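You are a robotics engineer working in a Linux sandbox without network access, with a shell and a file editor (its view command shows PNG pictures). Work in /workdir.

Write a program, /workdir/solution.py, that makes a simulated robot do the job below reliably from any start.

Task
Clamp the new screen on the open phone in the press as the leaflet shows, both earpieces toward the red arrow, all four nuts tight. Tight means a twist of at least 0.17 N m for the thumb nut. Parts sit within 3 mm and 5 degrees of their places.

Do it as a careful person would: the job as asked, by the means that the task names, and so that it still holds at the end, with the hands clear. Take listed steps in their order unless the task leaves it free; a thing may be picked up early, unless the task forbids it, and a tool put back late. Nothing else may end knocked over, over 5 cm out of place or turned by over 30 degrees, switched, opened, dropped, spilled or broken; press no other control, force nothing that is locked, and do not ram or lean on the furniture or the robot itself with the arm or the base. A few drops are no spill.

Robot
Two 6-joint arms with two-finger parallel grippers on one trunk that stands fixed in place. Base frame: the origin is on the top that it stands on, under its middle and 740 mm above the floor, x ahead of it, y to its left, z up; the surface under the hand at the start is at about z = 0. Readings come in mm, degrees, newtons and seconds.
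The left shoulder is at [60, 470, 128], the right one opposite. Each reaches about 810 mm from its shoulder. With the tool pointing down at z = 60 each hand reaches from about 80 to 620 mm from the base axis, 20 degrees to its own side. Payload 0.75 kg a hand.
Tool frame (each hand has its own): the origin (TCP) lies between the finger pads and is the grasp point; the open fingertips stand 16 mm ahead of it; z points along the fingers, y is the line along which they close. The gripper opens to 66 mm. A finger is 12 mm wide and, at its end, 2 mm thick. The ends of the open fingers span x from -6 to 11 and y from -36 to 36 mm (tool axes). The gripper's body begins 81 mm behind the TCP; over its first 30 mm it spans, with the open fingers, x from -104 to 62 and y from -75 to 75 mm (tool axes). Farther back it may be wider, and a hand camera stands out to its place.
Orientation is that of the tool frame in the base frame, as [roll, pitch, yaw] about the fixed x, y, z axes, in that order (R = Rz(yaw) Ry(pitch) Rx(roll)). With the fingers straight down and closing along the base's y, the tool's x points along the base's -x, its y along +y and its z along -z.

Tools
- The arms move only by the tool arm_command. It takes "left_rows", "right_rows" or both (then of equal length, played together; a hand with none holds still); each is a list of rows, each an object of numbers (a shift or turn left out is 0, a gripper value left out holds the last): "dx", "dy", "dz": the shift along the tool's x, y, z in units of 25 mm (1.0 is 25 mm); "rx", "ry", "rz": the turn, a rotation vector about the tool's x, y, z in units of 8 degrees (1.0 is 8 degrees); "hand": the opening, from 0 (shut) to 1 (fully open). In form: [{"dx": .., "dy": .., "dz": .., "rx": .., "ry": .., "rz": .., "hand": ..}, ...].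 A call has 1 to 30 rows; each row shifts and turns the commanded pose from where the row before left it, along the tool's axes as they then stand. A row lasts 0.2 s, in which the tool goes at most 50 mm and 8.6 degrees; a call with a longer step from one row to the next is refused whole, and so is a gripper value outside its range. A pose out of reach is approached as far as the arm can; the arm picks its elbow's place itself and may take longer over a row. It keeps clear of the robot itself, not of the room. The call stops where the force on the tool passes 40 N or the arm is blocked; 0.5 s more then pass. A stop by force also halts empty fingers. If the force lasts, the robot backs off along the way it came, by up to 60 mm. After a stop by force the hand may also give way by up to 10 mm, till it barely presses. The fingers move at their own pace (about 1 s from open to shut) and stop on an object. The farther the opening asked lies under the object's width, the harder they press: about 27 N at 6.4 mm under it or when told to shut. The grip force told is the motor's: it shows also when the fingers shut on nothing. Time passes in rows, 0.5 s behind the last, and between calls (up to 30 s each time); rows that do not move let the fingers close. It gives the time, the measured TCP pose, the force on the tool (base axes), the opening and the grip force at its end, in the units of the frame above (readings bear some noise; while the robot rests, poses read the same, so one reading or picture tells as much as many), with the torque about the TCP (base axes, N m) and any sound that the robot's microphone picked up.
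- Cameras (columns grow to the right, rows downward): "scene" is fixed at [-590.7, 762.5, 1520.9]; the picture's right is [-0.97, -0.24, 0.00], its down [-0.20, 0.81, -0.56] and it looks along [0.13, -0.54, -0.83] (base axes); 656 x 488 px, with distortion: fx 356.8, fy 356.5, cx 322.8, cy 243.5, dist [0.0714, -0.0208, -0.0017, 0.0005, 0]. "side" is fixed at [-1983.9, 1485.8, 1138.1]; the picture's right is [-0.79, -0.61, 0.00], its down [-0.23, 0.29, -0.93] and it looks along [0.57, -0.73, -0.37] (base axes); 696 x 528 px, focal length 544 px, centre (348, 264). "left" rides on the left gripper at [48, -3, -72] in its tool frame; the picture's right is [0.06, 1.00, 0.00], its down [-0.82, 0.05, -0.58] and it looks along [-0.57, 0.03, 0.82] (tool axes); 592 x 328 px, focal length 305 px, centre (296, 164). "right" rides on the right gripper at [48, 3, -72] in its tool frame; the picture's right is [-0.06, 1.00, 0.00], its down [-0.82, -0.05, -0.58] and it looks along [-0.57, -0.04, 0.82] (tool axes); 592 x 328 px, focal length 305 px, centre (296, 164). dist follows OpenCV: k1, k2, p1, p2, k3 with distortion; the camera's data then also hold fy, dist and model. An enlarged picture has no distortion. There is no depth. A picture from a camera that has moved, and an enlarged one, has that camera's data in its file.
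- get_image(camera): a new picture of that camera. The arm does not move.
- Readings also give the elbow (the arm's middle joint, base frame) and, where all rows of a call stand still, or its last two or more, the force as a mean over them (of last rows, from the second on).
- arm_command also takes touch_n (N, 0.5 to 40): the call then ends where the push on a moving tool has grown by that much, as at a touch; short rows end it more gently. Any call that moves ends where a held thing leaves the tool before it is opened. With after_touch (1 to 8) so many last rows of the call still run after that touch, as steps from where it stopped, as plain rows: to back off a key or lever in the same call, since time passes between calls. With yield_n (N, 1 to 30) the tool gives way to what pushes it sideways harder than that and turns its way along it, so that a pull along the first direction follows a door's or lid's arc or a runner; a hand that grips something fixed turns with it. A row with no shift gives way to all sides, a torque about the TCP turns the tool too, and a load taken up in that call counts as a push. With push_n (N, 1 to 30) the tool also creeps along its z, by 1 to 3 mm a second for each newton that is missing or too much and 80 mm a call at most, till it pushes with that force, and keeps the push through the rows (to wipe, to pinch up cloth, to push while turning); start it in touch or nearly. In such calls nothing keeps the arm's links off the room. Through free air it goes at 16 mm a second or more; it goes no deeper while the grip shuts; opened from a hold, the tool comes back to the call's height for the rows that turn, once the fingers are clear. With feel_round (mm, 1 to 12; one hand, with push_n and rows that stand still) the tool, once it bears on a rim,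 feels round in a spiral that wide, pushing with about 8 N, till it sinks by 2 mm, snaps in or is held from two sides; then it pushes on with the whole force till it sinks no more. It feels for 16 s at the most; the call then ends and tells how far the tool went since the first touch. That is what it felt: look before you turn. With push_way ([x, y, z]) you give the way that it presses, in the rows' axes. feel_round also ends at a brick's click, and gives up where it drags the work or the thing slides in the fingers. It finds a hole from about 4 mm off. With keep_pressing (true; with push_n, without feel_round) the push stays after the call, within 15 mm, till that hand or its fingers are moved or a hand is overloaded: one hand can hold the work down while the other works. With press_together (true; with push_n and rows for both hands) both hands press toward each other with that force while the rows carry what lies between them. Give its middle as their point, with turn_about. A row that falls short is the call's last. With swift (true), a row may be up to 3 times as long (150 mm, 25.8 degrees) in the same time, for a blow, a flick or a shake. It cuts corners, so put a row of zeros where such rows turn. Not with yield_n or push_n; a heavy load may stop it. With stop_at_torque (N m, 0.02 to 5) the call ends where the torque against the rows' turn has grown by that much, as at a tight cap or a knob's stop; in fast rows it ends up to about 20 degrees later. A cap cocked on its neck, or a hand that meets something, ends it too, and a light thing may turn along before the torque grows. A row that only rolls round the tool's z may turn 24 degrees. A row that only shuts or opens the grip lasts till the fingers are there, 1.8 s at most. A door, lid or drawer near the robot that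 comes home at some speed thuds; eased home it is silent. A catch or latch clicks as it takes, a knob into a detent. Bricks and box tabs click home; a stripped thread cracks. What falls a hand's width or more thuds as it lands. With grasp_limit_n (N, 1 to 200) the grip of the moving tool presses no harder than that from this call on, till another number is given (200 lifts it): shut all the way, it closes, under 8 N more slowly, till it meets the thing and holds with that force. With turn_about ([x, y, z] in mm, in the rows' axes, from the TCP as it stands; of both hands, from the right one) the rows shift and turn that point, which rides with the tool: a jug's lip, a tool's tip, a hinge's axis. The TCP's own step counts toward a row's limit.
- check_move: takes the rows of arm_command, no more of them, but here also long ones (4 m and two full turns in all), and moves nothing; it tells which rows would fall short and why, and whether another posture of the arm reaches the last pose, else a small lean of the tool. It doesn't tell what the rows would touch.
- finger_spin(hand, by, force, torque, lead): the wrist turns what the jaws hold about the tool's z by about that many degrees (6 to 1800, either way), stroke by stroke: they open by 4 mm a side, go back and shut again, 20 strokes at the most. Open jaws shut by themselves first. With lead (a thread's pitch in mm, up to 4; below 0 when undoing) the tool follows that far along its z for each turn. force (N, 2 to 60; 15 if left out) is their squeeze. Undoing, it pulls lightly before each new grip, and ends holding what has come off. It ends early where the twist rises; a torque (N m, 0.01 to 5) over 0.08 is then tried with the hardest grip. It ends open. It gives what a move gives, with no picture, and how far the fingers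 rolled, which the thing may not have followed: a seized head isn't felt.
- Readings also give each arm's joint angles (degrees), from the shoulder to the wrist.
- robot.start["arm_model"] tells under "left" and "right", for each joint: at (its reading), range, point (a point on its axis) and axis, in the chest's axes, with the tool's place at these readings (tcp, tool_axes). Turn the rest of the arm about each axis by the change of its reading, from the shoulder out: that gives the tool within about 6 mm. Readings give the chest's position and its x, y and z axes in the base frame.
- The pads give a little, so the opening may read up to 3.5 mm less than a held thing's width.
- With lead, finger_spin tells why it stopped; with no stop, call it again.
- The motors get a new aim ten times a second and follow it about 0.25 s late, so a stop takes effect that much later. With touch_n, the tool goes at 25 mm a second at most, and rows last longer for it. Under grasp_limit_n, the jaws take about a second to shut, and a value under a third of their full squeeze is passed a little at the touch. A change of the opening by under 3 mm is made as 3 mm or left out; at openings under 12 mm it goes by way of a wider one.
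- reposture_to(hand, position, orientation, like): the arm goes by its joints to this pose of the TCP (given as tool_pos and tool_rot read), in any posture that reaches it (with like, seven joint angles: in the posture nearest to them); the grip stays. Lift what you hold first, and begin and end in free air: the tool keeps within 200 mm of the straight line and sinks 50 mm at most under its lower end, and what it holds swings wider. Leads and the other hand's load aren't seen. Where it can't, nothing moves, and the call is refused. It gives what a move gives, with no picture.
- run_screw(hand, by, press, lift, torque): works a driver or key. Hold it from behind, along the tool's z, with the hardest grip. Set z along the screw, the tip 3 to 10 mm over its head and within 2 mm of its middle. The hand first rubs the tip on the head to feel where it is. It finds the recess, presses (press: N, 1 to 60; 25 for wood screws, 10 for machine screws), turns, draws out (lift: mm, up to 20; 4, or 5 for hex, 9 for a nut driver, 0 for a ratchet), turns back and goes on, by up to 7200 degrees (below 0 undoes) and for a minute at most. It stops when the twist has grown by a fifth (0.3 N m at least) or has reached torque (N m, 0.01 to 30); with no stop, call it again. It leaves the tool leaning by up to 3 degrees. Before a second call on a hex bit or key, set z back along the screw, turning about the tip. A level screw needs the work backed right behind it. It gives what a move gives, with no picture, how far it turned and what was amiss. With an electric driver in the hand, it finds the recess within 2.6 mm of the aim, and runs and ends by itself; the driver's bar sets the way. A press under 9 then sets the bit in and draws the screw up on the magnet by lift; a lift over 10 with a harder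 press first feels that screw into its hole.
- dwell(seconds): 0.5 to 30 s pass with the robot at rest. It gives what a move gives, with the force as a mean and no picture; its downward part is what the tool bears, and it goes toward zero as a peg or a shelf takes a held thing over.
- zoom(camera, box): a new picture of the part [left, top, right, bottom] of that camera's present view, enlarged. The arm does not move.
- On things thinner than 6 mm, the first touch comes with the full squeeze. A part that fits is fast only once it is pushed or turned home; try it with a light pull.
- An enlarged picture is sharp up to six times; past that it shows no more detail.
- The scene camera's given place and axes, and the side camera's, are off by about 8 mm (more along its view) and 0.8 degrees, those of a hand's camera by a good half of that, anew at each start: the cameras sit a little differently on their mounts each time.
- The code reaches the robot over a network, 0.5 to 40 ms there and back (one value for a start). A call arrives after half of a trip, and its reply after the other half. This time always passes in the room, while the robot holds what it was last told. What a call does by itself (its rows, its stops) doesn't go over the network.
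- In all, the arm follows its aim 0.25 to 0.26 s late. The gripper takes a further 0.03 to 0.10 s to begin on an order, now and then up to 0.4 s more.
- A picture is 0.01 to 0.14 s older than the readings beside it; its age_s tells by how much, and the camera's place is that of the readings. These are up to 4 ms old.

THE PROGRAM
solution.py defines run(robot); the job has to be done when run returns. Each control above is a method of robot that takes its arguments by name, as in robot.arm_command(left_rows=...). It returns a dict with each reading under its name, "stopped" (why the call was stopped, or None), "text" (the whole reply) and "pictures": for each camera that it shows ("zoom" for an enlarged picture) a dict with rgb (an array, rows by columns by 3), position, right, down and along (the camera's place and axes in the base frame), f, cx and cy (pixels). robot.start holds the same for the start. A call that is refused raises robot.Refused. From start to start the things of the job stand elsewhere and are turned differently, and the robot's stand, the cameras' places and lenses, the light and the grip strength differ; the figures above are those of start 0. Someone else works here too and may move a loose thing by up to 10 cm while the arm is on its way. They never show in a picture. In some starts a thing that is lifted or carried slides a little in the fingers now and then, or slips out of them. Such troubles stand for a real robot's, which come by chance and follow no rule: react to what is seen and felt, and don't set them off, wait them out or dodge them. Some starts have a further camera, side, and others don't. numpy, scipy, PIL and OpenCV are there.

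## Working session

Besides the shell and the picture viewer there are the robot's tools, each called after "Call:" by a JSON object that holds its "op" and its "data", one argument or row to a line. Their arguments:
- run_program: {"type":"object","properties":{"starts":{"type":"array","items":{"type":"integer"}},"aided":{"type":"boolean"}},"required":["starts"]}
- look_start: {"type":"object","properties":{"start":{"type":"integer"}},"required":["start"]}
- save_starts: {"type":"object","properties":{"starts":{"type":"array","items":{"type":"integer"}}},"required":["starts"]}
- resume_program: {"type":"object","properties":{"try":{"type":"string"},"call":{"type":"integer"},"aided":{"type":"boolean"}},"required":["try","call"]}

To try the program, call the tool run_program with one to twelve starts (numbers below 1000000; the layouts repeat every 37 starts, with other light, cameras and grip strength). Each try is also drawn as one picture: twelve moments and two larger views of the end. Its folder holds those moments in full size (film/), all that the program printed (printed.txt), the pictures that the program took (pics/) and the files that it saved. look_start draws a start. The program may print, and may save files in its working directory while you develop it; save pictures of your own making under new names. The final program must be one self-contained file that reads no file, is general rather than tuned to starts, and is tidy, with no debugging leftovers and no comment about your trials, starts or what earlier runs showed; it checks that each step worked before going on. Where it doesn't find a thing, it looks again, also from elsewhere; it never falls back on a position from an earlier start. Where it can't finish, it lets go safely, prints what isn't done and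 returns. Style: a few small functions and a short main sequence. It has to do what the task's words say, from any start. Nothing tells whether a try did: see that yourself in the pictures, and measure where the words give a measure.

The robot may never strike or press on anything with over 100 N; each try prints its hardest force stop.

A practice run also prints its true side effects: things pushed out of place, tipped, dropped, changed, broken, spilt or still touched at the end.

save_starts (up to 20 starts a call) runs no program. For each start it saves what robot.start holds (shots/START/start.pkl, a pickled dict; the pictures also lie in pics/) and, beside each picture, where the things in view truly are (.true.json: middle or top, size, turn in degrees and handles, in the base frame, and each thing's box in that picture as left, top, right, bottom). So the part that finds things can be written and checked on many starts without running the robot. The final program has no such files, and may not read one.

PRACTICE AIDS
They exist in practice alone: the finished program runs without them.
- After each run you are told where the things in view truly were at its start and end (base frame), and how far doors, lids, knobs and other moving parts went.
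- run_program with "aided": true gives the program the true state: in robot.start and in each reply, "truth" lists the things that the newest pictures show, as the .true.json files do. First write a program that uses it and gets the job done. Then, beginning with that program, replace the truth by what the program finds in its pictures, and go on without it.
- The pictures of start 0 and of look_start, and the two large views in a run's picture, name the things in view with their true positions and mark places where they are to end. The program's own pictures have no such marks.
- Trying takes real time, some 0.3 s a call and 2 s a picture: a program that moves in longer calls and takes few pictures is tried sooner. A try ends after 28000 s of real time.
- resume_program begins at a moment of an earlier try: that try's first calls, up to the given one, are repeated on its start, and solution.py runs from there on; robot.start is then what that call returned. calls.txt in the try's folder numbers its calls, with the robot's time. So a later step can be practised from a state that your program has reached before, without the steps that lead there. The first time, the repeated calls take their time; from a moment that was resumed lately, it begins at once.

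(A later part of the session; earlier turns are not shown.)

```bash
cd /workdir/runs; grep -vE "candidate" 019_start19/out.txt | awk '/True 1404.0/{f=1} f' | grep -vE "sink|STOCK|hover|turn [456] " | cut -c1-150 | sed -n '1,48p'; echo; grep -vE "candidate" 019_start16/out.txt | awk '/SCREW .* True/{f=1} f' | grep -vE "sink|STOCK|hover" | cut -c1-110 | sed -n '4,62p'
```

```text
SCREW right [331.9 -92.5  78.3] True 1404.0
  refit thumb nut [ 0.3 -0.1 -0.   0.1 -0.2  0.1] z 78.2 lean 0 0.92 0.92 59
  nut [0.12 0.31 7.82] yaw 2.7 ray [-35. -34.  96.]
   turn 257 True q6 165 tq 0.03 op 22.4 [ 0.5 -1.  -0.4] [-0.8, -0.2, 0.1] 1432.1
   turn 300 True q6 164 tq -0.02 op 23.9 [-0.3 -0.6 -1. ] [-1.3, -2.6, -0.7] 1444.5
   turn 299 True q6 164 tq 0.11 op 22.4 [-1.3  0.2 -0. ] [-0.6, -1.2, -0.3] 1458.0
STOP stopped in row 12 (right hand): the torque grew by the amount asked; the commanded pose is [323.04 -86.8   81.96] 1471.2
   turn 225 False q6 89 tq 0.13 op 16.6 [-3.4 11.4  0.4] [5.0, 6.2, 0.8] 1472.0
STOP stopped in row 12 (right hand): the torque grew by the amount asked; the commanded pose is [332.68 -77.59  84.2 ] 1491.9
STOP stopped (right hand): the held thing left the tool; the commanded pose is now the measured [331.73 -75.9   84.2 ] 1492.7
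   turn 255 False q6 153 tq -0.03 op 0.0 [16.8 -2.3  3.6] [4.8, 9.3, 3.4] 1492.7
STOP stopped in row 3 (right hand): the torque grew by the amount asked; the commanded pose is  [ 343.57 -104.76   82.7 ] 1510.9
   turn 18 False q6 -80 tq 0.06 op 0.0 [  5.4 -16.1   2.5] [2.4, 2.1, 0.2] 1511.7
STOP stopped in row 9 (right hand): the torque grew by the amount asked; the commanded pose is  [327.82 -89.95  80.55] 1533.4
   turn 176 False q6 87 tq 0.14 op 21.6 [ 6.4 -2.1  0.8] [-0.9, -1.7, -4.9] 1534.1
STOP stopped in row 10 (right hand): the torque grew by the amount asked; the commanded pose is [329.8  -91.29  80.01] 1554.0
   turn 190 False q6 86 tq 0.18 op 22.9 [-2.  -2.2  0.9] [-1.5, -1.6, -3.7] 1554.7
   turn 3 True q6 -150 tq -0.02 op 22.4 [ 0.6 -3.4 -1.2] [-2.4, 0.3, 1.3] 1564.2
   turn 270 True q6 164 tq 0.24 op 22.1 [-1.5  5.6  1.5] [4.7, 7.0, 3.1] 1574.3
STOP stopped in row 11 (right hand): the torque grew by the amount asked; the commanded pose is [329.92 -91.26  77.95] 1587.7
   turn 222 False q6 85 tq 0.14 op 22.4 [1.8 1.7 0.3] [-3.7, -5.1, -1.0] 1588.5
STOP stopped in row 2 (right hand): the torque grew by the amount asked; the commanded pose is  [330.6  -91.68  78.23] 1610.2
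STOP stopped in row 9 (right hand): the torque grew by the amount asked; the commanded pose is  [329.7  -91.26  78.16] 1627.9
   turn 173 False q6 88 tq 0.19 op 22.9 [ 2.4 -1.9  1.3] [-3.5, -4.6, 0.9] 1628.7
SCREWED None -161.0 165.0
  refit thumb nut [ 0.1 -0.1  5.5 -0.1  0.1 15.9] z 76.0 lean 0 0.83 0.83 53
  nut [-0.09  0.06  5.61] yaw 28.8 ray [-40.  29. 130.]
SCREW right [397.8 -16.2  78.4] True 1634.3
  refit thumb nut [ 0.4  0.4  0.3 -0.2  0.2 -0.2] z 78.7 lean 0 0.84 0.84 54
  nut [ 0.17 -0.59  8.3 ] yaw 0.4 ray [-33. -31. 102.]
   turn 256 True q6 165 tq 0.03 op 23.9 [-0.2  0.3  4.4] [-8.3, -11.3, 0.4] 1657.2
   turn 300 True q6 164 tq 0.03 op 22.1 [-0.1 -1.   0.7] [-3.9, -4.7, -0.3] 1669.6
   turn 300 True q6 165 tq 0.02 op 23.4 [1.4 0.6 1.9] [16.9, 26.6, 8.3] 1690.2
STOP stopped in row 4 (right hand): the torque grew by the amount asked; the commanded pose is  [400.48 -21.51  85.88] 1706.4
   turn 75 False q6 -61 tq 0.0 op 17.7 [ 7.  -7.4  3.1] [-1.2, -4.7, 2.1] 1707.2
SCREWED 1022.2948648674372 -161.0 165.0
  refit thumb nut [ 0.3 -0.2 -0.2 -0.3  0.   0.6] z 75.6 lean 0 0.78 0.78 50
  nut [-0.04 -0.39  5.24] yaw 28.7 ray [ 46. -17. 122.]
SCREW right [397.5 -92.8  78.2] True 1729.2
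  refit thumb nut [ 0.1  0.1  0.1 -0.  -0.4  0.1] z 78.3 lean 0 0.86 0.86 55
  nut [-0.1   0.15  7.89] yaw 25.9 ray [-37. -29.  96.]
   turn 256 True q6 165 tq -0.02 op 22.1 [ 0.6 -1.   0.9] [-4.3, -4.4, -3.3] 1757.0
   turn 300 True q6 164 tq 0.02 op 23.7 [-0.  -0.5  0.3] [-1.6, -1.3, -1.0] 1769.2
STOP stopped in row 11 (right hand): the torque grew by the amount asked; the commanded pose is [396.61 -91.58  84.38] 1781.6
   turn 238 False q6 102 tq 0.09 op 22.1 [-1.5  0.4  2. ] [6.9, 7.9, 2.1] 1782.3
SCREWED 866.5372193627331 -161.0 165.0
  refit thumb nut [-0.1 -0.1  0.4  0.2  0.1 -6.5] z 76.2 lean 0 0.69 0.69 44
  nut [-0.11  0.08  5.84] yaw 22.8 ray [ 45. -14. 139.]

   turn 4 True q6 -138 tq 0.14 op 22.4 [ 0.2  0.  -0.1] [-2.5, -2.7, 0.9] 1530.8
   turn 5 True q6 -133 tq 0.11 op 22.4 [ 0.1  0.1 -0.1] [-0.3, -1.2, 1.2] 1531.5
   turn 5 True q6 -128 tq 0.11 op 22.4 [ 0.1  0.1 -0.1] [-0.3, -1.6, 0.7] 1532.2
   turn 5 True q6 -123 tq 0.15 op 22.2 [ 0.1  0.1 -0.1] [-0.9, -2.1, 0.7] 1532.9
   turn 5 True q6 -118 tq 0.06 op 22.2 [ 0.1  0.1 -0.1] [-1.5, -3.1, 0.8] 1533.8
   turn 5 True q6 -113 tq 0.11 op 22.2 [ 0.1  0.1 -0.1] [-0.9, -1.1, -0.1] 1534.5
   turn 5 True q6 -108 tq 0.06 op 22.2 [ 0.1  0.1 -0. ] [-3.1, -9.5, -1.2] 1535.2
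   turn 5 True q6 -103 tq 0.08 op 22.2 [ 0.1  0.3 -0.4] [-0.7, -1.6, -0.6] 1536.1
   turn 5 True q6 -98 tq 0.11 op 22.2 [ 0.1  0.3 -0.4] [-0.7, -0.9, -0.7] 1536.8
   turn 5 True q6 -93 tq 0.03 op 22.2 [ 0.1  0.3 -0.4] [-0.8, -5.1, -1.1] 1537.5
   turn 257 True q6 165 tq 0.01 op 22.2 [ 0.2 -0.3 -0.5] [-0.6, -0.8, -0.3] 1540.3
   turn 299 True q6 164 tq 0.02 op 23.1 [-0.7 -0.9  0. ] [1.7, 5.6, 0.1] 1552.4
   turn 300 True q6 164 tq 0.12 op 22.2 [-1.7  0.2 -0.7] [3.3, 12.1, 0.3] 1566.1
STOP stopped in row 3 (right hand): the torque grew by the amount asked; the commanded pose is  [187.22 -43.54
   turn 47 False q6 -89 tq 0.03 op 22.4 [-1.   1.2  0.1] [0.5, -2.2, -0.1] 1577.2
   turn 5 True q6 -144 tq -0.01 op 23.3 [ 0.6 -0.3 -0.4] [-0.1, -3.6, -3.9] 1584.9
   turn 5 True q6 -139 tq 0.09 op 23.3 [ 0.7 -0.4 -0.4] [-0.5, -1.2, 0.1] 1585.6
   turn 5 True q6 -134 tq 0.15 op 23.3 [ 0.7 -0.4 -0.3] [-3.4, -7.2, 0.5] 1586.3
   turn 5 True q6 -129 tq 0.03 op 23.3 [ 0.7 -0.4 -0.3] [-0.7, -3.7, -1.9] 1587.0
   turn 5 True q6 -124 tq 0.13 op 23.3 [ 0.8 -0.4 -0.3] [-1.1, -0.4, -0.1] 1587.7
   turn 5 True q6 -120 tq 0.17 op 23.3 [ 0.8 -0.4 -0.3] [-1.3, -1.0, 0.6] 1588.4
   turn 5 True q6 -114 tq 0.15 op 23.3 [ 0.9 -0.5 -0.3] [-0.4, -0.5, 3.6] 1589.1
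   turn 5 True q6 -110 tq 0.14 op 23.3 [ 1.  -0.4 -0.3] [-0.4, 0.4, -3.9] 1589.8
   turn 5 True q6 -105 tq 0.19 op 23.3 [ 1.  -0.5 -0.3] [-1.4, 0.3, 0.5] 1590.5
   turn 5 True q6 -99 tq 0.11 op 23.1 [ 1.  -0.4 -0.3] [2.4, 9.1, 0.4] 1591.2
STOP stopped in row 4 (right hand): the torque grew by the amount asked; the commanded pose is  [186.4  -46.13
   turn 68 False q6 -31 tq 0.12 op 23.1 [-2.6  0.6 -0.4] [-0.4, -3.0, 2.1] 1593.5
   turn 4 True q6 -146 tq 0.15 op 22.4 [ 0.4  0.2 -0.4] [0.2, 1.0, 0.4] 1601.8
   turn 5 True q6 -141 tq 0.16 op 22.4 [ 0.4  0.2 -0.3] [-2.4, -7.8, 0.6] 1602.5
   turn 5 True q6 -137 tq 0.15 op 22.4 [ 0.4  0.3 -0.3] [-1.1, -1.4, 0.8] 1603.2
   turn 5 True q6 -132 tq 0.15 op 22.2 [ 0.4  0.3 -0.3] [-1.8, -0.1, 1.0] 1604.1
   turn 5 True q6 -126 tq 0.04 op 22.2 [ 0.4  0.3 -0.3] [-2.9, -10.5, -4.4] 1604.8
   turn 5 True q6 -122 tq 0.14 op 22.2 [ 0.4  0.4 -0.3] [-1.6, -1.5, 0.1] 1605.5
   turn 5 True q6 -117 tq 0.13 op 22.2 [ 0.4  0.4 -0.3] [-1.7, -7.2, 0.6] 1606.2
   turn 5 True q6 -112 tq 0.14 op 22.2 [ 0.3  0.4 -0.3] [-2.3, -8.0, 0.9] 1607.1
   turn 5 True q6 -107 tq 0.12 op 22.2 [ 0.5  0.4 -0.3] [0.5, 1.1, -0.1] 1607.8
   turn 5 True q6 -102 tq 0.13 op 22.2 [ 0.5  0.5 -0.3] [-0.3, 1.6, -2.5] 1608.5
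STOP stopped in row 6 (right hand): the torque grew by the amount asked; the commanded pose is  [186.36 -48.74
   turn 75 False q6 -27 tq 0.08 op 22.0 [ 1.2 -5.1 -0.3] [3.3, 14.2, 6.9] 1610.8
   turn 5 True q6 -142 tq 0.12 op 23.8 [-0.9 -0.4  0.4] [0.8, 5.1, 2.0] 1618.9
   turn 5 True q6 -137 tq 0.12 op 23.8 [-0.9 -0.4  0.4] [1.7, 7.2, 6.0] 1619.6
   turn 5 True q6 -132 tq 0.09 op 23.8 [-1.  -0.5  0.4] [0.8, 4.1, -0.2] 1620.3
   turn 5 True q6 -127 tq 0.18 op 23.8 [-1.  -0.5  0.4] [-0.7, 1.9, 0.2] 1621.0
   turn 5 True q6 -122 tq 0.15 op 23.8 [-1.  -0.5  0.4] [0.2, 2.4, 0.1] 1621.7
   turn 6 True q6 -117 tq 0.03 op 23.8 [-1.1 -0.5  0.5] [-0.5, 1.0, -1.7] 1622.4
   turn 5 True q6 -112 tq 0.09 op 23.8 [-1.2 -0.5  0.4] [-0.7, -0.9, 2.9] 1623.1
   turn 5 True q6 -107 tq 0.13 op 23.8 [-1.2 -0.5  0.3] [-0.6, 2.2, 0.9] 1623.9
   turn 5 True q6 -102 tq 0.07 op 23.8 [-1.2 -0.5  0.3] [-0.6, -0.2, -0.4] 1624.6
   turn 5 True q6 -97 tq 0.14 op 23.8 [-1.2 -0.6  0.3] [1.3, 11.0, 3.8] 1625.3
STOP stopped in row 7 (right hand): the torque grew by the amount asked; the commanded pose is  [181.87 -47.91
   turn 115 False q6 17 tq 0.17 op 21.8 [4.5 3.8 0.5] [-0.3, 1.5, 3.6] 1627.9
   turn 5 True q6 -128 tq 0.08 op 22.2 [ 1.  -0.1 -0.1] [-2.4, -7.8, -3.0] 1636.4
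   turn 5 True q6 -123 tq 0.14 op 22.2 [ 1.1 -0.1 -0.1] [-3.4, -9.1, 0.0] 1637.1
   turn 5 True q6 -118 tq 0.1 op 22.2 [ 1.1 -0.2 -0.1] [-0.8, -0.6, -1.9] 1637.8
   turn 5 True q6 -113 tq 0.12 op 22.2 [ 1.1 -0.1 -0.2] [-1.3, 1.6, -0.3] 1638.5
   turn 5 True q6 -108 tq 0.08 op 22.2 [ 1.1 -0.1 -0.1] [-1.0, -0.5, -0.1] 1639.2
   turn 5 True q6 -103 tq 0.12 op 22.2 [ 1.1 -0.  -0.2] [3.1, 9.8, 0.3] 1639.9
   turn 5 True q6 -98 tq 0.03 op 22.2 [ 1.3  0.  -0.2] [1.9, 4.4, 0.4] 1640.6
   turn 5 True q6 -93 tq 0.09 op 22.2 [ 1.3  0.1 -0.1] [1.7, 7.2, 0.4] 1641.3
```

```bash
cd /workdir/dev; cat e9.py | head -70; ls ../runs/017_start12; cut -c1-170 ../runs/017_start12/out.txt | grep -v hover | tail -70
```

```text
def run(robot):
    T=list(robot.start['truth']);c=np.array([t for t in T if t['name']=='new screen'][0]['centre'])*[1,1,0]+[-41,-219,18]
    b=Bench(robot);press=flat(*c,90);F={};sv=[];cv=[]
    def pic(a):
        a.rest();r=robot.get_image(camera=a.side)
        for t in r['truth']:
            if not any(t['name']==u['name'] and t['centre']==u['centre'] for u in T):T.append(t)
        return View(a,r['pictures'][a.side])
    for a in b.arms:a.sync();a.glide(a.home)
    for a,sg in zip(b.arms,(-1,1)):
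        vs=[];p=np.array([270,-270 if sg<0 else 170,240])
        for yaw in (150,90,30,-30,-90,-150):
            a.glide(flat(*p,bearing(a,p)-sg*yaw)@DOWN);vs.append(pic(a))
        sv+=vs
        for g in calibration_poses(a,press)[::-sg]:
            a.glide(g);v=pic(a);vs.append(v);cv.append(v)
        F[a]=sight_fingers(vs);log('fingers',F[a] is not None,a.reply['clock'])
        a.glide(raised(a.tool,30));a.glide(a.home)
    for n in range(2):
        S={a:[s for v in cv if v.arm is a for s in [sight_press(v,press)] if s] for a in b.arms};log([len(s) for s in S.values()])
        try: press=calibrate(press,S,F)
        except Exception as e: log('ERR',e)
        for v in cv:v.place()
    pickle.dump(dict(start={k:(v if k!='pictures' else {c:{x:y for x,y in p.items() if x!='rgb'} for c,p in v.items()}) for k,v in robot.start.items()},sv=[pack(v) for v in sv],cv=[pack(v) for v in cv],truth=T,press=press,
        cal={a.side:(a.offsets,a.mount,a.base) for a in b.arms}),open('log.pkl','wb'))
calls.txt
film
film.png
log.pkl
out.txt
pics
printed.txt
solution.py
   again q6 10 tq -0.02 pos [ 1.13  0.38 -2.8 ] op 23.7 F [4.4, 13.5, 10.4] 1127.5 
   again q6 12 tq -0.03 pos [ 1.21  0.33 -2.81] op 23.7 F [6.0, 15.9, 11.6] 1128.2 
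   again q6 14 tq -0.03 pos [ 1.16  0.24 -2.81] op 23.7 F [6.3, 18.7, 12.3] 1128.9 
   again q6 16 tq -0.01 pos [ 1.17  0.25 -2.79] op 23.7 F [5.4, 15.7, 11.5] 1129.6 
  refit thumb nut [ 0.06 -0.73  2.52  0.09  0.03  4.5 ] z 78.5 0.81 52
DONE [ 0.06 -0.73  2.52  0.09  0.03  4.5 ]
  refit thumb nut [ 1.22 -1.57  0.6   0.04 -0.04  0.4 ] z 14.6 0.78 50
   rooms [11.87  8.87  8.87  8.87]
  refit thumb nut [-0.14 -0.12  0.34  0.43 -0.12  0.29] z 14.9 0.8 102
   sink 7.3 [-0.56 -0.3   0.05] [1.4, -1.1, 8.5]
   sink 0.0 [ 0.29 -0.22 -0.2 ] [1.5, -0.4, 9.3]
  shut 23.8 [-0.21 -0.01 -0.03]
  hold [-0.28 -0.19  0.37 -0.12 -0.54 -0.35] 0.76 39 opening 23.8
   sink 3.7 [-0.2  -0.32 -0.55] [1.4, 2.7, 6.5]
   sink 0.0 [-0.14 -0.51 -2.62] [5.5, 11.2, 15.6]
   start q6 -8 tq 0.05 pos [0.22 0.03 6.35] op 23.8 F [5.5, 11.2, 15.6] 1163.6 
   stroke 172 q6 165 tq 0.03 pos [ 0.45 -0.04  5.99] op 23.8 F [4.8, 7.4, 12.7] 1169.1 
   regrip q6 -135 tq 0.09 pos [0.2  0.96 4.16] op 22.5 F [3.3, 8.4, 1.1] 1174.7 
   stroke 472 q6 165 tq -0.09 pos [-0.29  0.31  3.27] op 22.3 F [-1.8, -6.7, -1.8] 1183.8 
   regrip q6 -135 tq 0.09 pos [0.13 1.17 1.3 ] op 23.7 F [3.4, 10.3, 0.9] 1189.5 
   stroke 771 q6 164 tq -0.03 pos [-0.76  0.65  0.6 ] op 23.6 F [5.0, 13.2, 2.5] 1198.8 
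   regrip q6 -135 tq 0.01 pos [ 0.46 -0.41  3.79] op 23.8 F [0.6, 3.6, 1.0] 1204.4 
   stroke 1070 q6 164 tq -0.01 pos [ 0.53 -0.33  3.41] op 23.7 F [1.4, 1.9, 0.0] 1213.3 
   regrip q6 -135 tq 0.08 pos [0.29 0.79 0.24] op 22.2 F [3.3, 9.0, 0.1] 1219.2 
   stroke 1370 q6 164 tq -0.09 pos [-0.13  0.34 -0.51] op 22.2 F [1.1, 1.7, -0.3] 1227.7 
   regrip q6 -135 tq -0.02 pos [ 0.21 -0.27  3.  ] op 23.8 F [0.3, 0.2, 0.0] 1233.3 
   stroke 1670 q6 165 tq 0.01 pos [ 0.49 -0.19  2.41] op 23.8 F [0.3, -0.9, -0.7] 1239.0 
   regrip q6 -135 tq 0.02 pos [ 0.7   2.12 -1.07] op 23.2 F [-2.3, -1.2, 0.5] 1244.7 
   stroke 1969 q6 164 tq -0.12 pos [-0.38  0.47 -1.79] op 22.3 F [-1.3, -3.3, -0.9] 1253.4 
   regrip q6 -135 tq 0.05 pos [ 0.12 -0.6   1.69] op 23.8 F [-2.9, -5.3, 0.2] 1259.5 
   stroke 2142 q6 38 tq 0.1 pos [0.41 0.32 1.28] op 23.7 F [0.9, 2.6, 2.7] 1267.8 stopped in row 16 (right hand): the torque grew by the amount asked; the commanded pose 
   regrip q6 -142 tq 0.06 pos [ 0.59  1.95 -1.38] op 23.7 F [5.0, 15.5, 4.9] 1272.4 
   creep q6 -137 tq -0.16 pos [ 0.81  1.93 -1.28] op 23.7 F [2.8, 8.3, 0.2] 1273.1 
   creep q6 -131 tq -0.1 pos [ 0.9   1.87 -1.37] op 23.8 F [2.9, 5.6, 0.0] 1273.8 
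   creep q6 -125 tq -0.15 pos [ 0.94  1.95 -1.28] op 23.8 F [1.2, 3.9, 0.0] 1274.5 
   creep q6 -119 tq -0.17 pos [ 1.17  1.93 -1.26] op 23.8 F [2.7, 10.1, -0.7] 1275.2 
   creep q6 -113 tq -0.18 pos [ 1.34  1.82 -1.26] op 23.8 F [1.1, 3.2, -0.1] 1276.0 
   creep q6 -107 tq -0.23 pos [ 1.57  1.43 -1.16] op 23.8 F [4.3, 11.5, 1.1] 1276.8 
   creep q6 -101 tq -0.2 pos [ 1.74  1.31 -1.26] op 23.8 F [2.2, 7.4, -0.1] 1277.7 
   creep q6 -95 tq -0.2 pos [ 1.83  1.14 -1.2 ] op 23.8 F [1.1, 6.0, -0.5] 1278.4 
   creep q6 -89 tq -0.3 pos [ 2.08  1.33 -1.48] op 23.8 F [2.2, 9.9, -0.4] 1279.1 
   creep q6 -83 tq -0.24 pos [ 2.21  1.14 -1.37] op 23.8 F [0.8, 3.4, -1.0] 1279.8 
   creep q6 -77 tq -0.26 pos [ 2.32  0.94 -1.37] op 23.8 F [-1.2, 0.4, -2.8] 1280.5 
   creep q6 -71 tq -0.24 pos [ 2.26  0.62 -1.27] op 23.8 F [0.6, 2.2, -0.9] 1281.2 
   creep q6 -65 tq -0.27 pos [ 2.23  0.39 -1.28] op 23.8 F [-0.6, -2.7, -4.3] 1281.9 
   creep q6 -59 tq -0.26 pos [ 2.19  0.18 -1.3 ] op 23.8 F [2.8, 7.4, -0.5] 1282.6 
   creep q6 -53 tq -0.27 pos [ 2.27  0.12 -1.31] op 23.8 F [2.8, 7.8, 0.1] 1283.3 
   creep q6 -47 tq -0.3 pos [ 1.92 -0.03 -1.35] op 23.8 F [1.5, 2.5, -0.9] 1284.0 
   creep q6 -41 tq -0.3 pos [ 0.78 -0.25 -1.42] op 24.0 F [3.9, 11.7, 0.2] 1284.7 
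   creep q6 -35 tq -0.27 pos [-0.18  0.11 -1.34] op 23.8 F [3.1, 5.6, 0.1] 1285.4 
   creep q6 -28 tq -0.11 pos [-1.11  0.71 -1.36] op 22.9 F [-0.6, -0.7, -0.9] 1286.1 
   creep q6 -23 tq -0.19 pos [-1.61  1.28 -1.47] op 22.3 F [1.5, 1.8, -0.1] 1286.8 
   creep q6 -17 tq -0.33 pos [-1.61  1.28 -1.48] op 22.2 F [5.6, 10.6, 2.1] 1287.6 
   creep q6 -11 tq -0.33 pos [-1.5   1.46 -1.47] op 22.2 F [4.9, 9.8, 1.4] 1288.3 
   creep q6 -5 tq -0.3 pos [-1.38  1.62 -1.54] op 22.3 F [4.9, 9.2, 1.1] 1289.0 
   creep q6 1 tq -0.41 pos [-1.07  1.78 -1.35] op 22.3 F [0.2, -2.8, -0.7] 1289.7 
   creep q6 7 tq -0.38 pos [-0.96  1.96 -1.45] op 22.3 F [1.3, 2.5, 0.1] 1290.4 
   creep q6 12 tq -0.44 pos [-0.8   2.22 -1.44] op 22.3 F [2.2, 5.9, 0.3] 1291.1 
   creep q6 18 tq -0.45 pos [-0.76  2.09 -1.63] op 22.3 F [2.3, 5.1, -0.2] 1291.8 
   creep q6 24 tq -0.46 pos [-0.6   2.34 -1.61] op 22.3 F [1.5, 5.3, -0.3] 1292.5 
   creep q6 31 tq -0.45 pos [-0.5   3.74 -1.54] op 22.6 F [-3.3, -7.2, 0.9] 1293.2 
   creep q6 36 tq -0.41 pos [-0.23  4.16 -1.61] op 22.6 F [1.3, 6.0, 3.1] 1293.9 
   regrip q6 8 tq 0.03 pos [ 0.87 -1.32  2.01] op 23.7 F [-5.1, -11.0, -2.6] 1297.5 
   again q6 9 tq -0.23 pos [ 0.81 -1.28  2.04] op 23.7 F [-2.0, -3.4, -0.2] 1298.2 
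   again q6 11 tq -0.08 pos [ 0.85 -1.56  2.01] op 23.6 F [2.4, 8.3, 2.3] 1298.9 
   again q6 13 tq -0.15 pos [ 0.9  -1.7   2.13] op 23.4 F [-2.7, -2.5, 0.1] 1299.6 
   again q6 16 tq -0.09 pos [ 0.85 -1.54  2.1 ] op 23.2 F [0.1, -1.3, 0.3] 1300.3 
   again q6 18 tq -0.15 pos [ 0.81 -1.64  2.22] op 22.9 F [-2.3, -4.5, 0.5] 1301.0 
  refit thumb nut [-0.02 -0.03  0.07  0.07 -0.06 -9.73] z 76.1 0.75 48
DONE [-0.02 -0.03  0.07  0.07 -0.06 -9.73]
```

```bash
cd /workdir/dev; cut -c1-110 ../runs/017_start12/out.txt | grep -vE "hover|sink|rooms" | head -120 | grep -vE "regrip|again" | awk 'NR<100' ; sed -n '/^def run/,$p' ../runs/017_start12/solution.py | head -70
```

```text
  refit thumb nut [ 1.08 -1.45 -0.05 -0.1  -0.09  0.82] z 14.0 1.0 64
  refit thumb nut [-0.3   0.2   0.79  0.26 -0.63  0.36] z 14.7 0.96 123
  shut 22.8 [-0.83  0.85  0.4 ]
  hold [-0.81 -0.06  0.56  0.44  0.86  0.49] 0.83 40 opening 22.8
   start q6 -1 tq 0.06 pos [-0.12  0.83  7.34] op 22.3 F [3.0, 8.6, 14.9] 731.3 
   stroke 166 q6 164 tq 0.02 pos [ 0.67 -1.01  6.33] op 22.3 F [3.4, 10.7, 11.7] 734.0 
   stroke 465 q6 164 tq -0.04 pos [-0.79  1.27  5.54] op 23.8 F [0.7, 0.4, -0.1] 743.6 
   stroke 764 q6 164 tq -0.12 pos [-1.3   2.25  2.5 ] op 22.3 F [-1.0, -3.3, -0.7] 754.4 
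   stroke 1063 q6 165 tq -0.1 pos [-0.15  0.22  1.98] op 23.7 F [-1.7, -10.6, -0.4] 764.4 
   stroke 1363 q6 165 tq -0.12 pos [-0.82  2.18  3.2 ] op 22.3 F [2.6, 8.3, 1.1] 775.2 
   stroke 1662 q6 164 tq 0.01 pos [ 0.99 -1.39  0.14] op 23.2 F [-3.9, -12.4, 1.2] 786.0 
   stroke 1962 q6 165 tq -0.09 pos [-1.41  3.    1.79] op 22.3 F [2.8, 11.6, 0.0] 796.5 
   stroke 2261 q6 165 tq -0.07 pos [ 0.26 -0.62 -0.49] op 23.7 F [-1.2, -7.1, 0.7] 807.4 
   stroke 2448 q6 51 tq 0.06 pos [ 0.26 -0.04  1.86] op 22.6 F [-2.2, -2.5, 5.6] 817.7 stopped in row 9 (right
   creep q6 -153 tq -0.04 pos [ 0.47  0.28 -0.17] op 22.9 F [-1.5, -4.8, 3.3] 823.2 
   creep q6 -147 tq -0.02 pos [ 0.48  0.06 -0.27] op 22.6 F [-0.7, -0.7, 3.7] 824.0 
   creep q6 -141 tq -0.05 pos [ 0.52 -0.04 -0.26] op 22.5 F [-1.7, -0.6, 7.0] 824.7 
   creep q6 -135 tq -0.04 pos [ 0.51 -0.04 -0.37] op 22.3 F [-4.5, -4.0, 11.6] 825.4 
   creep q6 -129 tq -0.03 pos [ 0.49 -0.19 -0.55] op 22.3 F [-3.3, -4.9, 11.1] 826.1 
   creep q6 -123 tq -0.02 pos [ 0.4  -0.23 -0.55] op 22.3 F [-1.2, -0.8, 1.4] 826.8 
   creep q6 -117 tq -0.07 pos [ 0.39 -0.24 -0.66] op 22.3 F [0.5, -0.2, -0.9] 827.5 
   creep q6 -111 tq -0.06 pos [ 0.44 -0.32 -0.66] op 22.3 F [-1.0, -0.7, 0.0] 828.2 
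   creep q6 -105 tq -0.09 pos [ 0.43 -0.32 -0.76] op 22.3 F [-2.5, -1.8, 10.7] 828.9 
   creep q6 -99 tq -0.03 pos [ 0.44 -0.32 -0.86] op 22.3 F [-1.6, 0.7, 0.4] 829.6 
   creep q6 -93 tq -0.08 pos [ 0.35 -0.37 -0.96] op 22.3 F [-0.8, -1.7, 0.6] 830.3 
   creep q6 -87 tq -0.08 pos [ 0.35 -0.36 -0.97] op 22.3 F [-1.7, -2.0, 2.9] 831.0 
   creep q6 -82 tq -0.38 pos [ 0.08 -0.5  -1.08] op 22.5 F [-1.8, -5.9, 10.2] 831.8 
   creep q6 -76 tq -0.37 pos [-0.98 -0.46 -0.96] op 23.1 F [-1.7, -6.3, -0.1] 832.5 
   creep q6 -70 tq -0.37 pos [-2.26 -0.41 -1.24] op 23.6 F [-0.2, -3.1, 10.6] 833.2 
   creep q6 -64 tq -0.26 pos [-3.44  0.55 -1.47] op 23.2 F [1.5, 3.6, 8.6] 833.9 
   creep q6 -57 tq -0.2 pos [-4.37  1.65 -1.49] op 22.5 F [0.0, -5.0, 3.3] 834.6 
   creep q6 -52 tq -0.37 pos [-4.95  2.6  -1.51] op 21.9 F [-1.8, -11.9, 13.0] 835.3 
   creep q6 -46 tq -0.41 pos [-5.71  2.99 -1.93] op 21.9 F [-1.0, -10.3, 5.8] 836.0 
   creep q6 -40 tq -0.34 pos [-6.09  4.18 -1.85] op 21.3 F [-0.7, -7.0, 14.9] 836.7 
   creep q6 -34 tq -0.49 pos [-6.54  5.67 -2.16] op 20.7 F [-2.3, -16.7, 11.7] 837.4 
   creep q6 -28 tq -0.35 pos [-6.33  7.32 -1.98] op 18.9 F [-2.0, -14.0, 5.4] 838.1 
   creep q6 -22 tq -0.3 pos [-5.89  8.45 -2.24] op 17.8 F [-2.3, -9.8, 14.4] 838.8 
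   creep q6 -16 tq -0.48 pos [-5.29  9.26 -2.55] op 17.7 F [-4.5, -19.8, 6.2] 839.5 
   creep q6 -11 tq -0.62 pos [-4.73 10.15 -2.93] op 17.6 F [-5.7, -23.3, 6.9] 840.2 
   creep q6 -3 tq -0.2 pos [-3.82 11.79 -2.99] op 16.1 F [-10.4, -31.4, 1.2] 841.0 
   creep q6 3 tq -0.12 pos [-2.26 12.79 -2.96] op 14.1 F [-9.4, -25.4, 16.8] 841.7 
   creep q6 9 tq -0.21 pos [-0.62 13.85 -2.84] op 12.6 F [-8.1, -20.5, 14.0] 842.4 
   creep q6 15 tq -0.28 pos [ 0.25 14.77 -3.11] op 11.5 F [-9.6, -22.9, 19.6] 843.1 
   creep q6 20 tq -0.3 pos [ 1.47 15.33 -3.07] op 10.5 F [-12.4, -32.6, 8.7] 843.8 
  refit thumb nut [ 0.27 -0.44 -0.17 -0.2  -0.16  5.38] z 75.8 0.69 44
DONE [ 0.27 -0.44 -0.17 -0.2  -0.16  5.38]
  refit thumb nut [-2.15 -0.28  0.2   0.14  0.24  0.36] z 14.2 1.0 64
  refit thumb nut [-0.23  0.23  0.13  0.28  0.17 -0.19] z 14.3 0.72 92
  shut 22.6 [-0.54  0.86 -0.22]
  hold [-0.13 -0.32  0.08 -0.09  1.24 -1.46] 0.72 34 opening 22.6
   start q6 3 tq 0.03 pos [-0.68  0.37  5.96] op 22.3 F [3.4, 11.4, 12.2] 886.7 
   stroke 161 q6 165 tq -0.0 pos [1.01 0.14 5.06] op 22.3 F [2.9, 11.4, 14.4] 889.8 
   stroke 461 q6 165 tq -0.01 pos [-0.13  0.1   3.11] op 23.2 F [0.7, 7.0, -0.6] 901.1 
   stroke 760 q6 164 tq -0.02 pos [0.36 0.3  3.11] op 23.8 F [1.2, 5.8, -0.5] 911.9 
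   stroke 1059 q6 164 tq -0.03 pos [-0.94  0.16  3.1 ] op 22.2 F [1.5, 8.9, 1.2] 922.6 
   stroke 1358 q6 164 tq -0.03 pos [ 0.42  0.31 -0.96] op 23.7 F [-0.7, -8.8, 0.4] 931.8 
   stroke 1657 q6 164 tq -0.03 pos [-1.09  0.29  4.24] op 22.3 F [4.5, 17.5, 0.3] 942.6 
   stroke 1956 q6 164 tq 0.05 pos [-1.03 -0.26 -2.09] op 23.1 F [0.7, -0.5, 3.2] 953.4 
   stroke 2256 q6 164 tq -0.15 pos [0.66 0.15 0.88] op 22.5 F [5.3, 18.1, -0.2] 965.4 
   stroke 2339 q6 -53 tq 0.17 pos [ 3.07  2.91 -2.38] op 22.3 F [1.6, 4.2, 5.3] 973.2 stopped in row 5 (right 
   creep q6 -138 tq -0.16 pos [ 0.65 -0.36  0.6 ] op 22.3 F [4.3, 18.8, -0.3] 978.3 
   creep q6 -132 tq -0.08 pos [ 0.65 -0.56  0.59] op 22.3 F [2.7, 9.8, -0.7] 979.0 
   creep q6 -126 tq -0.21 pos [ 0.54 -0.66  0.61] op 22.3 F [0.5, 6.9, 0.6] 979.7 
   creep q6 -120 tq -0.07 pos [ 0.45 -0.75  0.69] op 22.3 F [4.3, 10.4, -11.2] 980.5 
   creep q6 -114 tq -0.08 pos [ 0.63 -0.96  0.82] op 22.3 F [1.0, 5.5, -0.7] 981.2 
   creep q6 -108 tq -0.03 pos [ 0.52 -0.95  0.92] op 22.3 F [4.1, 14.1, -8.5] 982.0 
   creep q6 -102 tq -0.27 pos [ 0.3  -1.05  1.05] op 22.3 F [-1.6, -4.3, -1.8] 982.9 
   creep q6 -96 tq -0.09 pos [ 0.21 -1.05  1.14] op 22.3 F [2.8, 12.0, -5.9] 983.6 
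   creep q6 -91 tq -0.31 pos [ 0.11 -1.05  1.24] op 22.3 F [-1.6, -5.5, 0.5] 984.3 
   creep q6 -86 tq -0.43 pos [ 0.01 -0.75  1.64] op 22.9 F [2.5, 5.1, -11.1] 985.0 
   creep q6 -79 tq -0.45 pos [0.23 0.56 1.51] op 23.6 F [1.4, -0.7, -4.7] 985.7 
   creep q6 -73 tq -0.4 pos [1.06 1.45 1.68] op 23.8 F [3.1, 5.6, -4.4] 986.4 
   creep q6 -66 tq -0.19 pos [2.29 2.62 1.54] op 23.6 F [6.4, 9.8, -5.3] 987.1 
   creep q6 -60 tq -0.21 pos [3.7  3.37 1.63] op 22.6 F [1.8, -0.6, 3.4] 987.8 
   creep q6 -54 tq -0.24 pos [4.53 3.54 1.79] op 22.1 F [2.7, 3.4, 2.2] 988.5 
   creep q6 -49 tq -0.38 pos [5.56 3.91 1.66] op 22.1 F [5.7, 8.1, 1.9] 989.2 
   creep q6 -43 tq -0.41 pos [6.67 4.16 1.46] op 21.4 F [2.7, -10.2, -0.1] 989.9 
   creep q6 -36 tq -0.24 pos [8.8  3.68 1.63] op 19.1 F [1.6, 3.2, 5.2] 990.6 
   creep q6 -30 tq -0.29 pos [10.62  3.4   1.51] op 17.2 F [-0.1, -20.5, 0.5] 991.4 
   creep q6 -24 tq -0.2 pos [11.01  2.25  1.55] op 16.9 F [3.3, -0.7, 0.6] 992.1 
   creep q6 -20 tq -0.58 pos [11.81  1.82  1.54] op 16.3 F [-1.2, -14.8, 7.6] 992.8 
   creep q6 -14 tq -0.57 pos [11.5   1.02  1.76] op 16.9 F [-1.9, -23.5, -2.8] 993.5 
   creep q6 -7 tq -0.31 pos [12.17 -0.95  1.91] op 13.9 F [-0.4, -6.3, 6.7] 994.2 
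   creep q6 -1 tq -0.37 pos [12.78 -2.19  2.01] op 12.3 F [-2.9, -11.9, 6.9] 995.0 
   creep q6 6 tq -0.24 pos [12.89 -3.72  2.1 ] op 10.8 F [-6.5, -25.5, 5.0] 995.8 
   creep q6 11 tq -0.38 pos [13.19 -4.54  2.4 ] op 10.0 F [-3.9, -12.6, 8.0] 996.7 
   creep q6 19 tq 0.07 pos [12.64 -7.68  2.59] op 5.1 F [-3.4, -11.8, 3.7] 997.4 
   creep q6 25 tq -0.03 pos [12.11 -9.08  2.52] op 2.9 F [-7.9, -22.4, 4.9] 998.1 
   creep q6 30 tq -0.0 pos [12.08 -9.49  2.57] op 1.5 F [-6.2, -19.0, 3.4] 998.9 
   creep q6 37 tq -0.01 pos [13.   -9.74  3.27] op 0.0 F [-2.0, -8.2, 0.6] 1000.2 stopped in row 1 (right hand
def run(robot):
    b=setup(robot)
    try: job(b)
    except Exception as e:
        import traceback;log(traceback.format_exc())
    b.dump()
def tryit(b,*a):
    for n in range(2):
        try: return carry(b,*a)
        except Trouble as e:
            log('TROUBLE',e)
            for arm in b.arms:
                if arm.load: raise
def job(b):
    for at in HOLES: tryit(b,PIN,np.array([b.press@flat(*at,32)]),[12])
    z=0
    for k in(BED,PHONE,SCREEN,PAD,PLATE):
        gates=[STUD_HEIGHT-z,32-z];z+=k.size[2];tryit(b,k,np.array([b.press@flat(z=z)]),gates)
    for x in(38.3,-38.3): tryit(b,BAR,np.array([b.press@flat(x,0,z+10,90)]),[STUD_HEIGHT-z])
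    T=[b.press@flat(*at,z+24) for at in STUDS]
    for n in range(4):
        t=tryit(b,NUT,np.array(T),[STUD_HEIGHT-z-10],(0,))
        if t is not None:T=[u for u in T if apart(u,t)>5]
    for arm in b.arms:b.cross(arm,arm.home)

def resumed(robot):
    class R:
        start=STATE['start'];Refused=robot.Refused
        def __getattr__(s,n):return getattr(robot,n)
    for p in R.start['pictures'].values():p['rgb']=np.zeros((328,592,3),np.uint8)
    b=Bench(R());now=robot.dwell(seconds=.5);press=b.press=np.array(STATE['press'])
    for a in b.arms:
        a.offsets,a.mount,a.base=map(np.array,STATE['cal'][a.side]);a.read(now);a.sync()
    b.fixtures+=[Thing(PRESS,press),Thing(RACK,press@flat(-225,-110,-4)),Thing(TRAY,press@flat(255,-40,-12))]+[Thing(STUD,press@flat(*at,STUD_HEIGHT)) for at in STUDS]
    b.dump=lambda:pickle.dump(dict(start=STATE['start'],data=DATA,press=press,cal={a.side:(a.offsets,a.mount,a.base) for a in b.arms}),open('log.pkl','wb'))
    return b
def tz(arm): return -arm.reply[arm.side+'_ft_torque'][2]
def screw(b,arm,target,rate):
    def cmd(rows,**k): arm.read(b.robot.arm_command(**{arm.side+'_rows':rows},**k))
    def state(tag): log('  ',tag,'q6 %.0f'%arm.q[5],'tq',tz(arm),'pos',(inv(target)@arm.tool@flat(z=5.4))[:3,3],'op',arm.opening,'F',arm.reply[arm.side+'_contact_force'],arm.reply['clock'],(arm.reply['stopped'] or '')[:110])
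    hi=arm.links.limits[1][5]-10;lo=arm.links.limits[0][5]+10;total=0;seat=raised(target@inv(arm.hold),0);state('start')
    def place(depth,q6):
        q=arm.joints_for(raised(seat,depth));q[5]=q6;return q
    def regrip(depth,back):
        cmd([dict(hand=.5)]);q=place(depth,arm.q[5]);arm.jump(arm.aim_for(q,np.sign(q-arm.q)*(abs(q-arm.q)>.1)))
        n=int(np.ceil(back/23.9));cmd([dict(rz=-back/n/8)]*n);cmd([dict(hand=0)]);state('regrip')
    for n in range(9):
        q0=arm.q[5];span=hi-q0;k=int(np.ceil(span/rate));cmd([dict(rz=span/k/8)]*k,stop_at_torque=.1);total+=arm.q[5]-q0;state('stroke %.0f'%total)
        if arm.reply['stopped']:break
        regrip(max(4.5-total/360,0),30*int((arm.q[5]-lo)/30))
    regrip(0,30*int((arm.q[5]-lo)/30))
    for n in range(30):
        cmd([dict(rz=.75)]);state('creep')
        if tz(arm)>.42:break
    regrip(0,30)
    for n in range(5):
        cmd([dict(rz=.25)]);state('again')
        if tz(arm)>.42:break
    cmd([dict(hand=.5)]);arm.sync()
def run(robot):
    b=resumed(robot)
    b.things=[Thing(NUT,flat(x,y,14,a)) for x,y,a in((262,-169,114),(352,-112,-114),(163,-237,12),(186,-378,79))]
    b.fixtures+=[Thing(PLATE,b.press@flat(z=34))]+[Thing(BAR,b.press@flat(x,0,44,90)) for x in(38.3,-38.3)]
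    T=[b.press@flat(*at,58) for at in STUDS]
    try:
      for thing,rate in zip(list(b.things),(23.9,23.9,12,12)):
        P=b.plan(thing,np.array(T),18,pitches=(0,))
        if not P:log('no plan');continue
        arm=P[0];v=look_over(b,arm,thing,thing.pose@P[1]);refit(b,thing,[v],(5,5,3,2,2,10));arm,grip,opening,target=b.plan(thing,np.array(T),18,[arm],(0,))
        T=[u for u in T if apart(u,target)>5];pick_up(b,arm,thing,grip,opening,v);lower_into(b,arm,target,[8.4]);screw(b,arm,target,rate)
```

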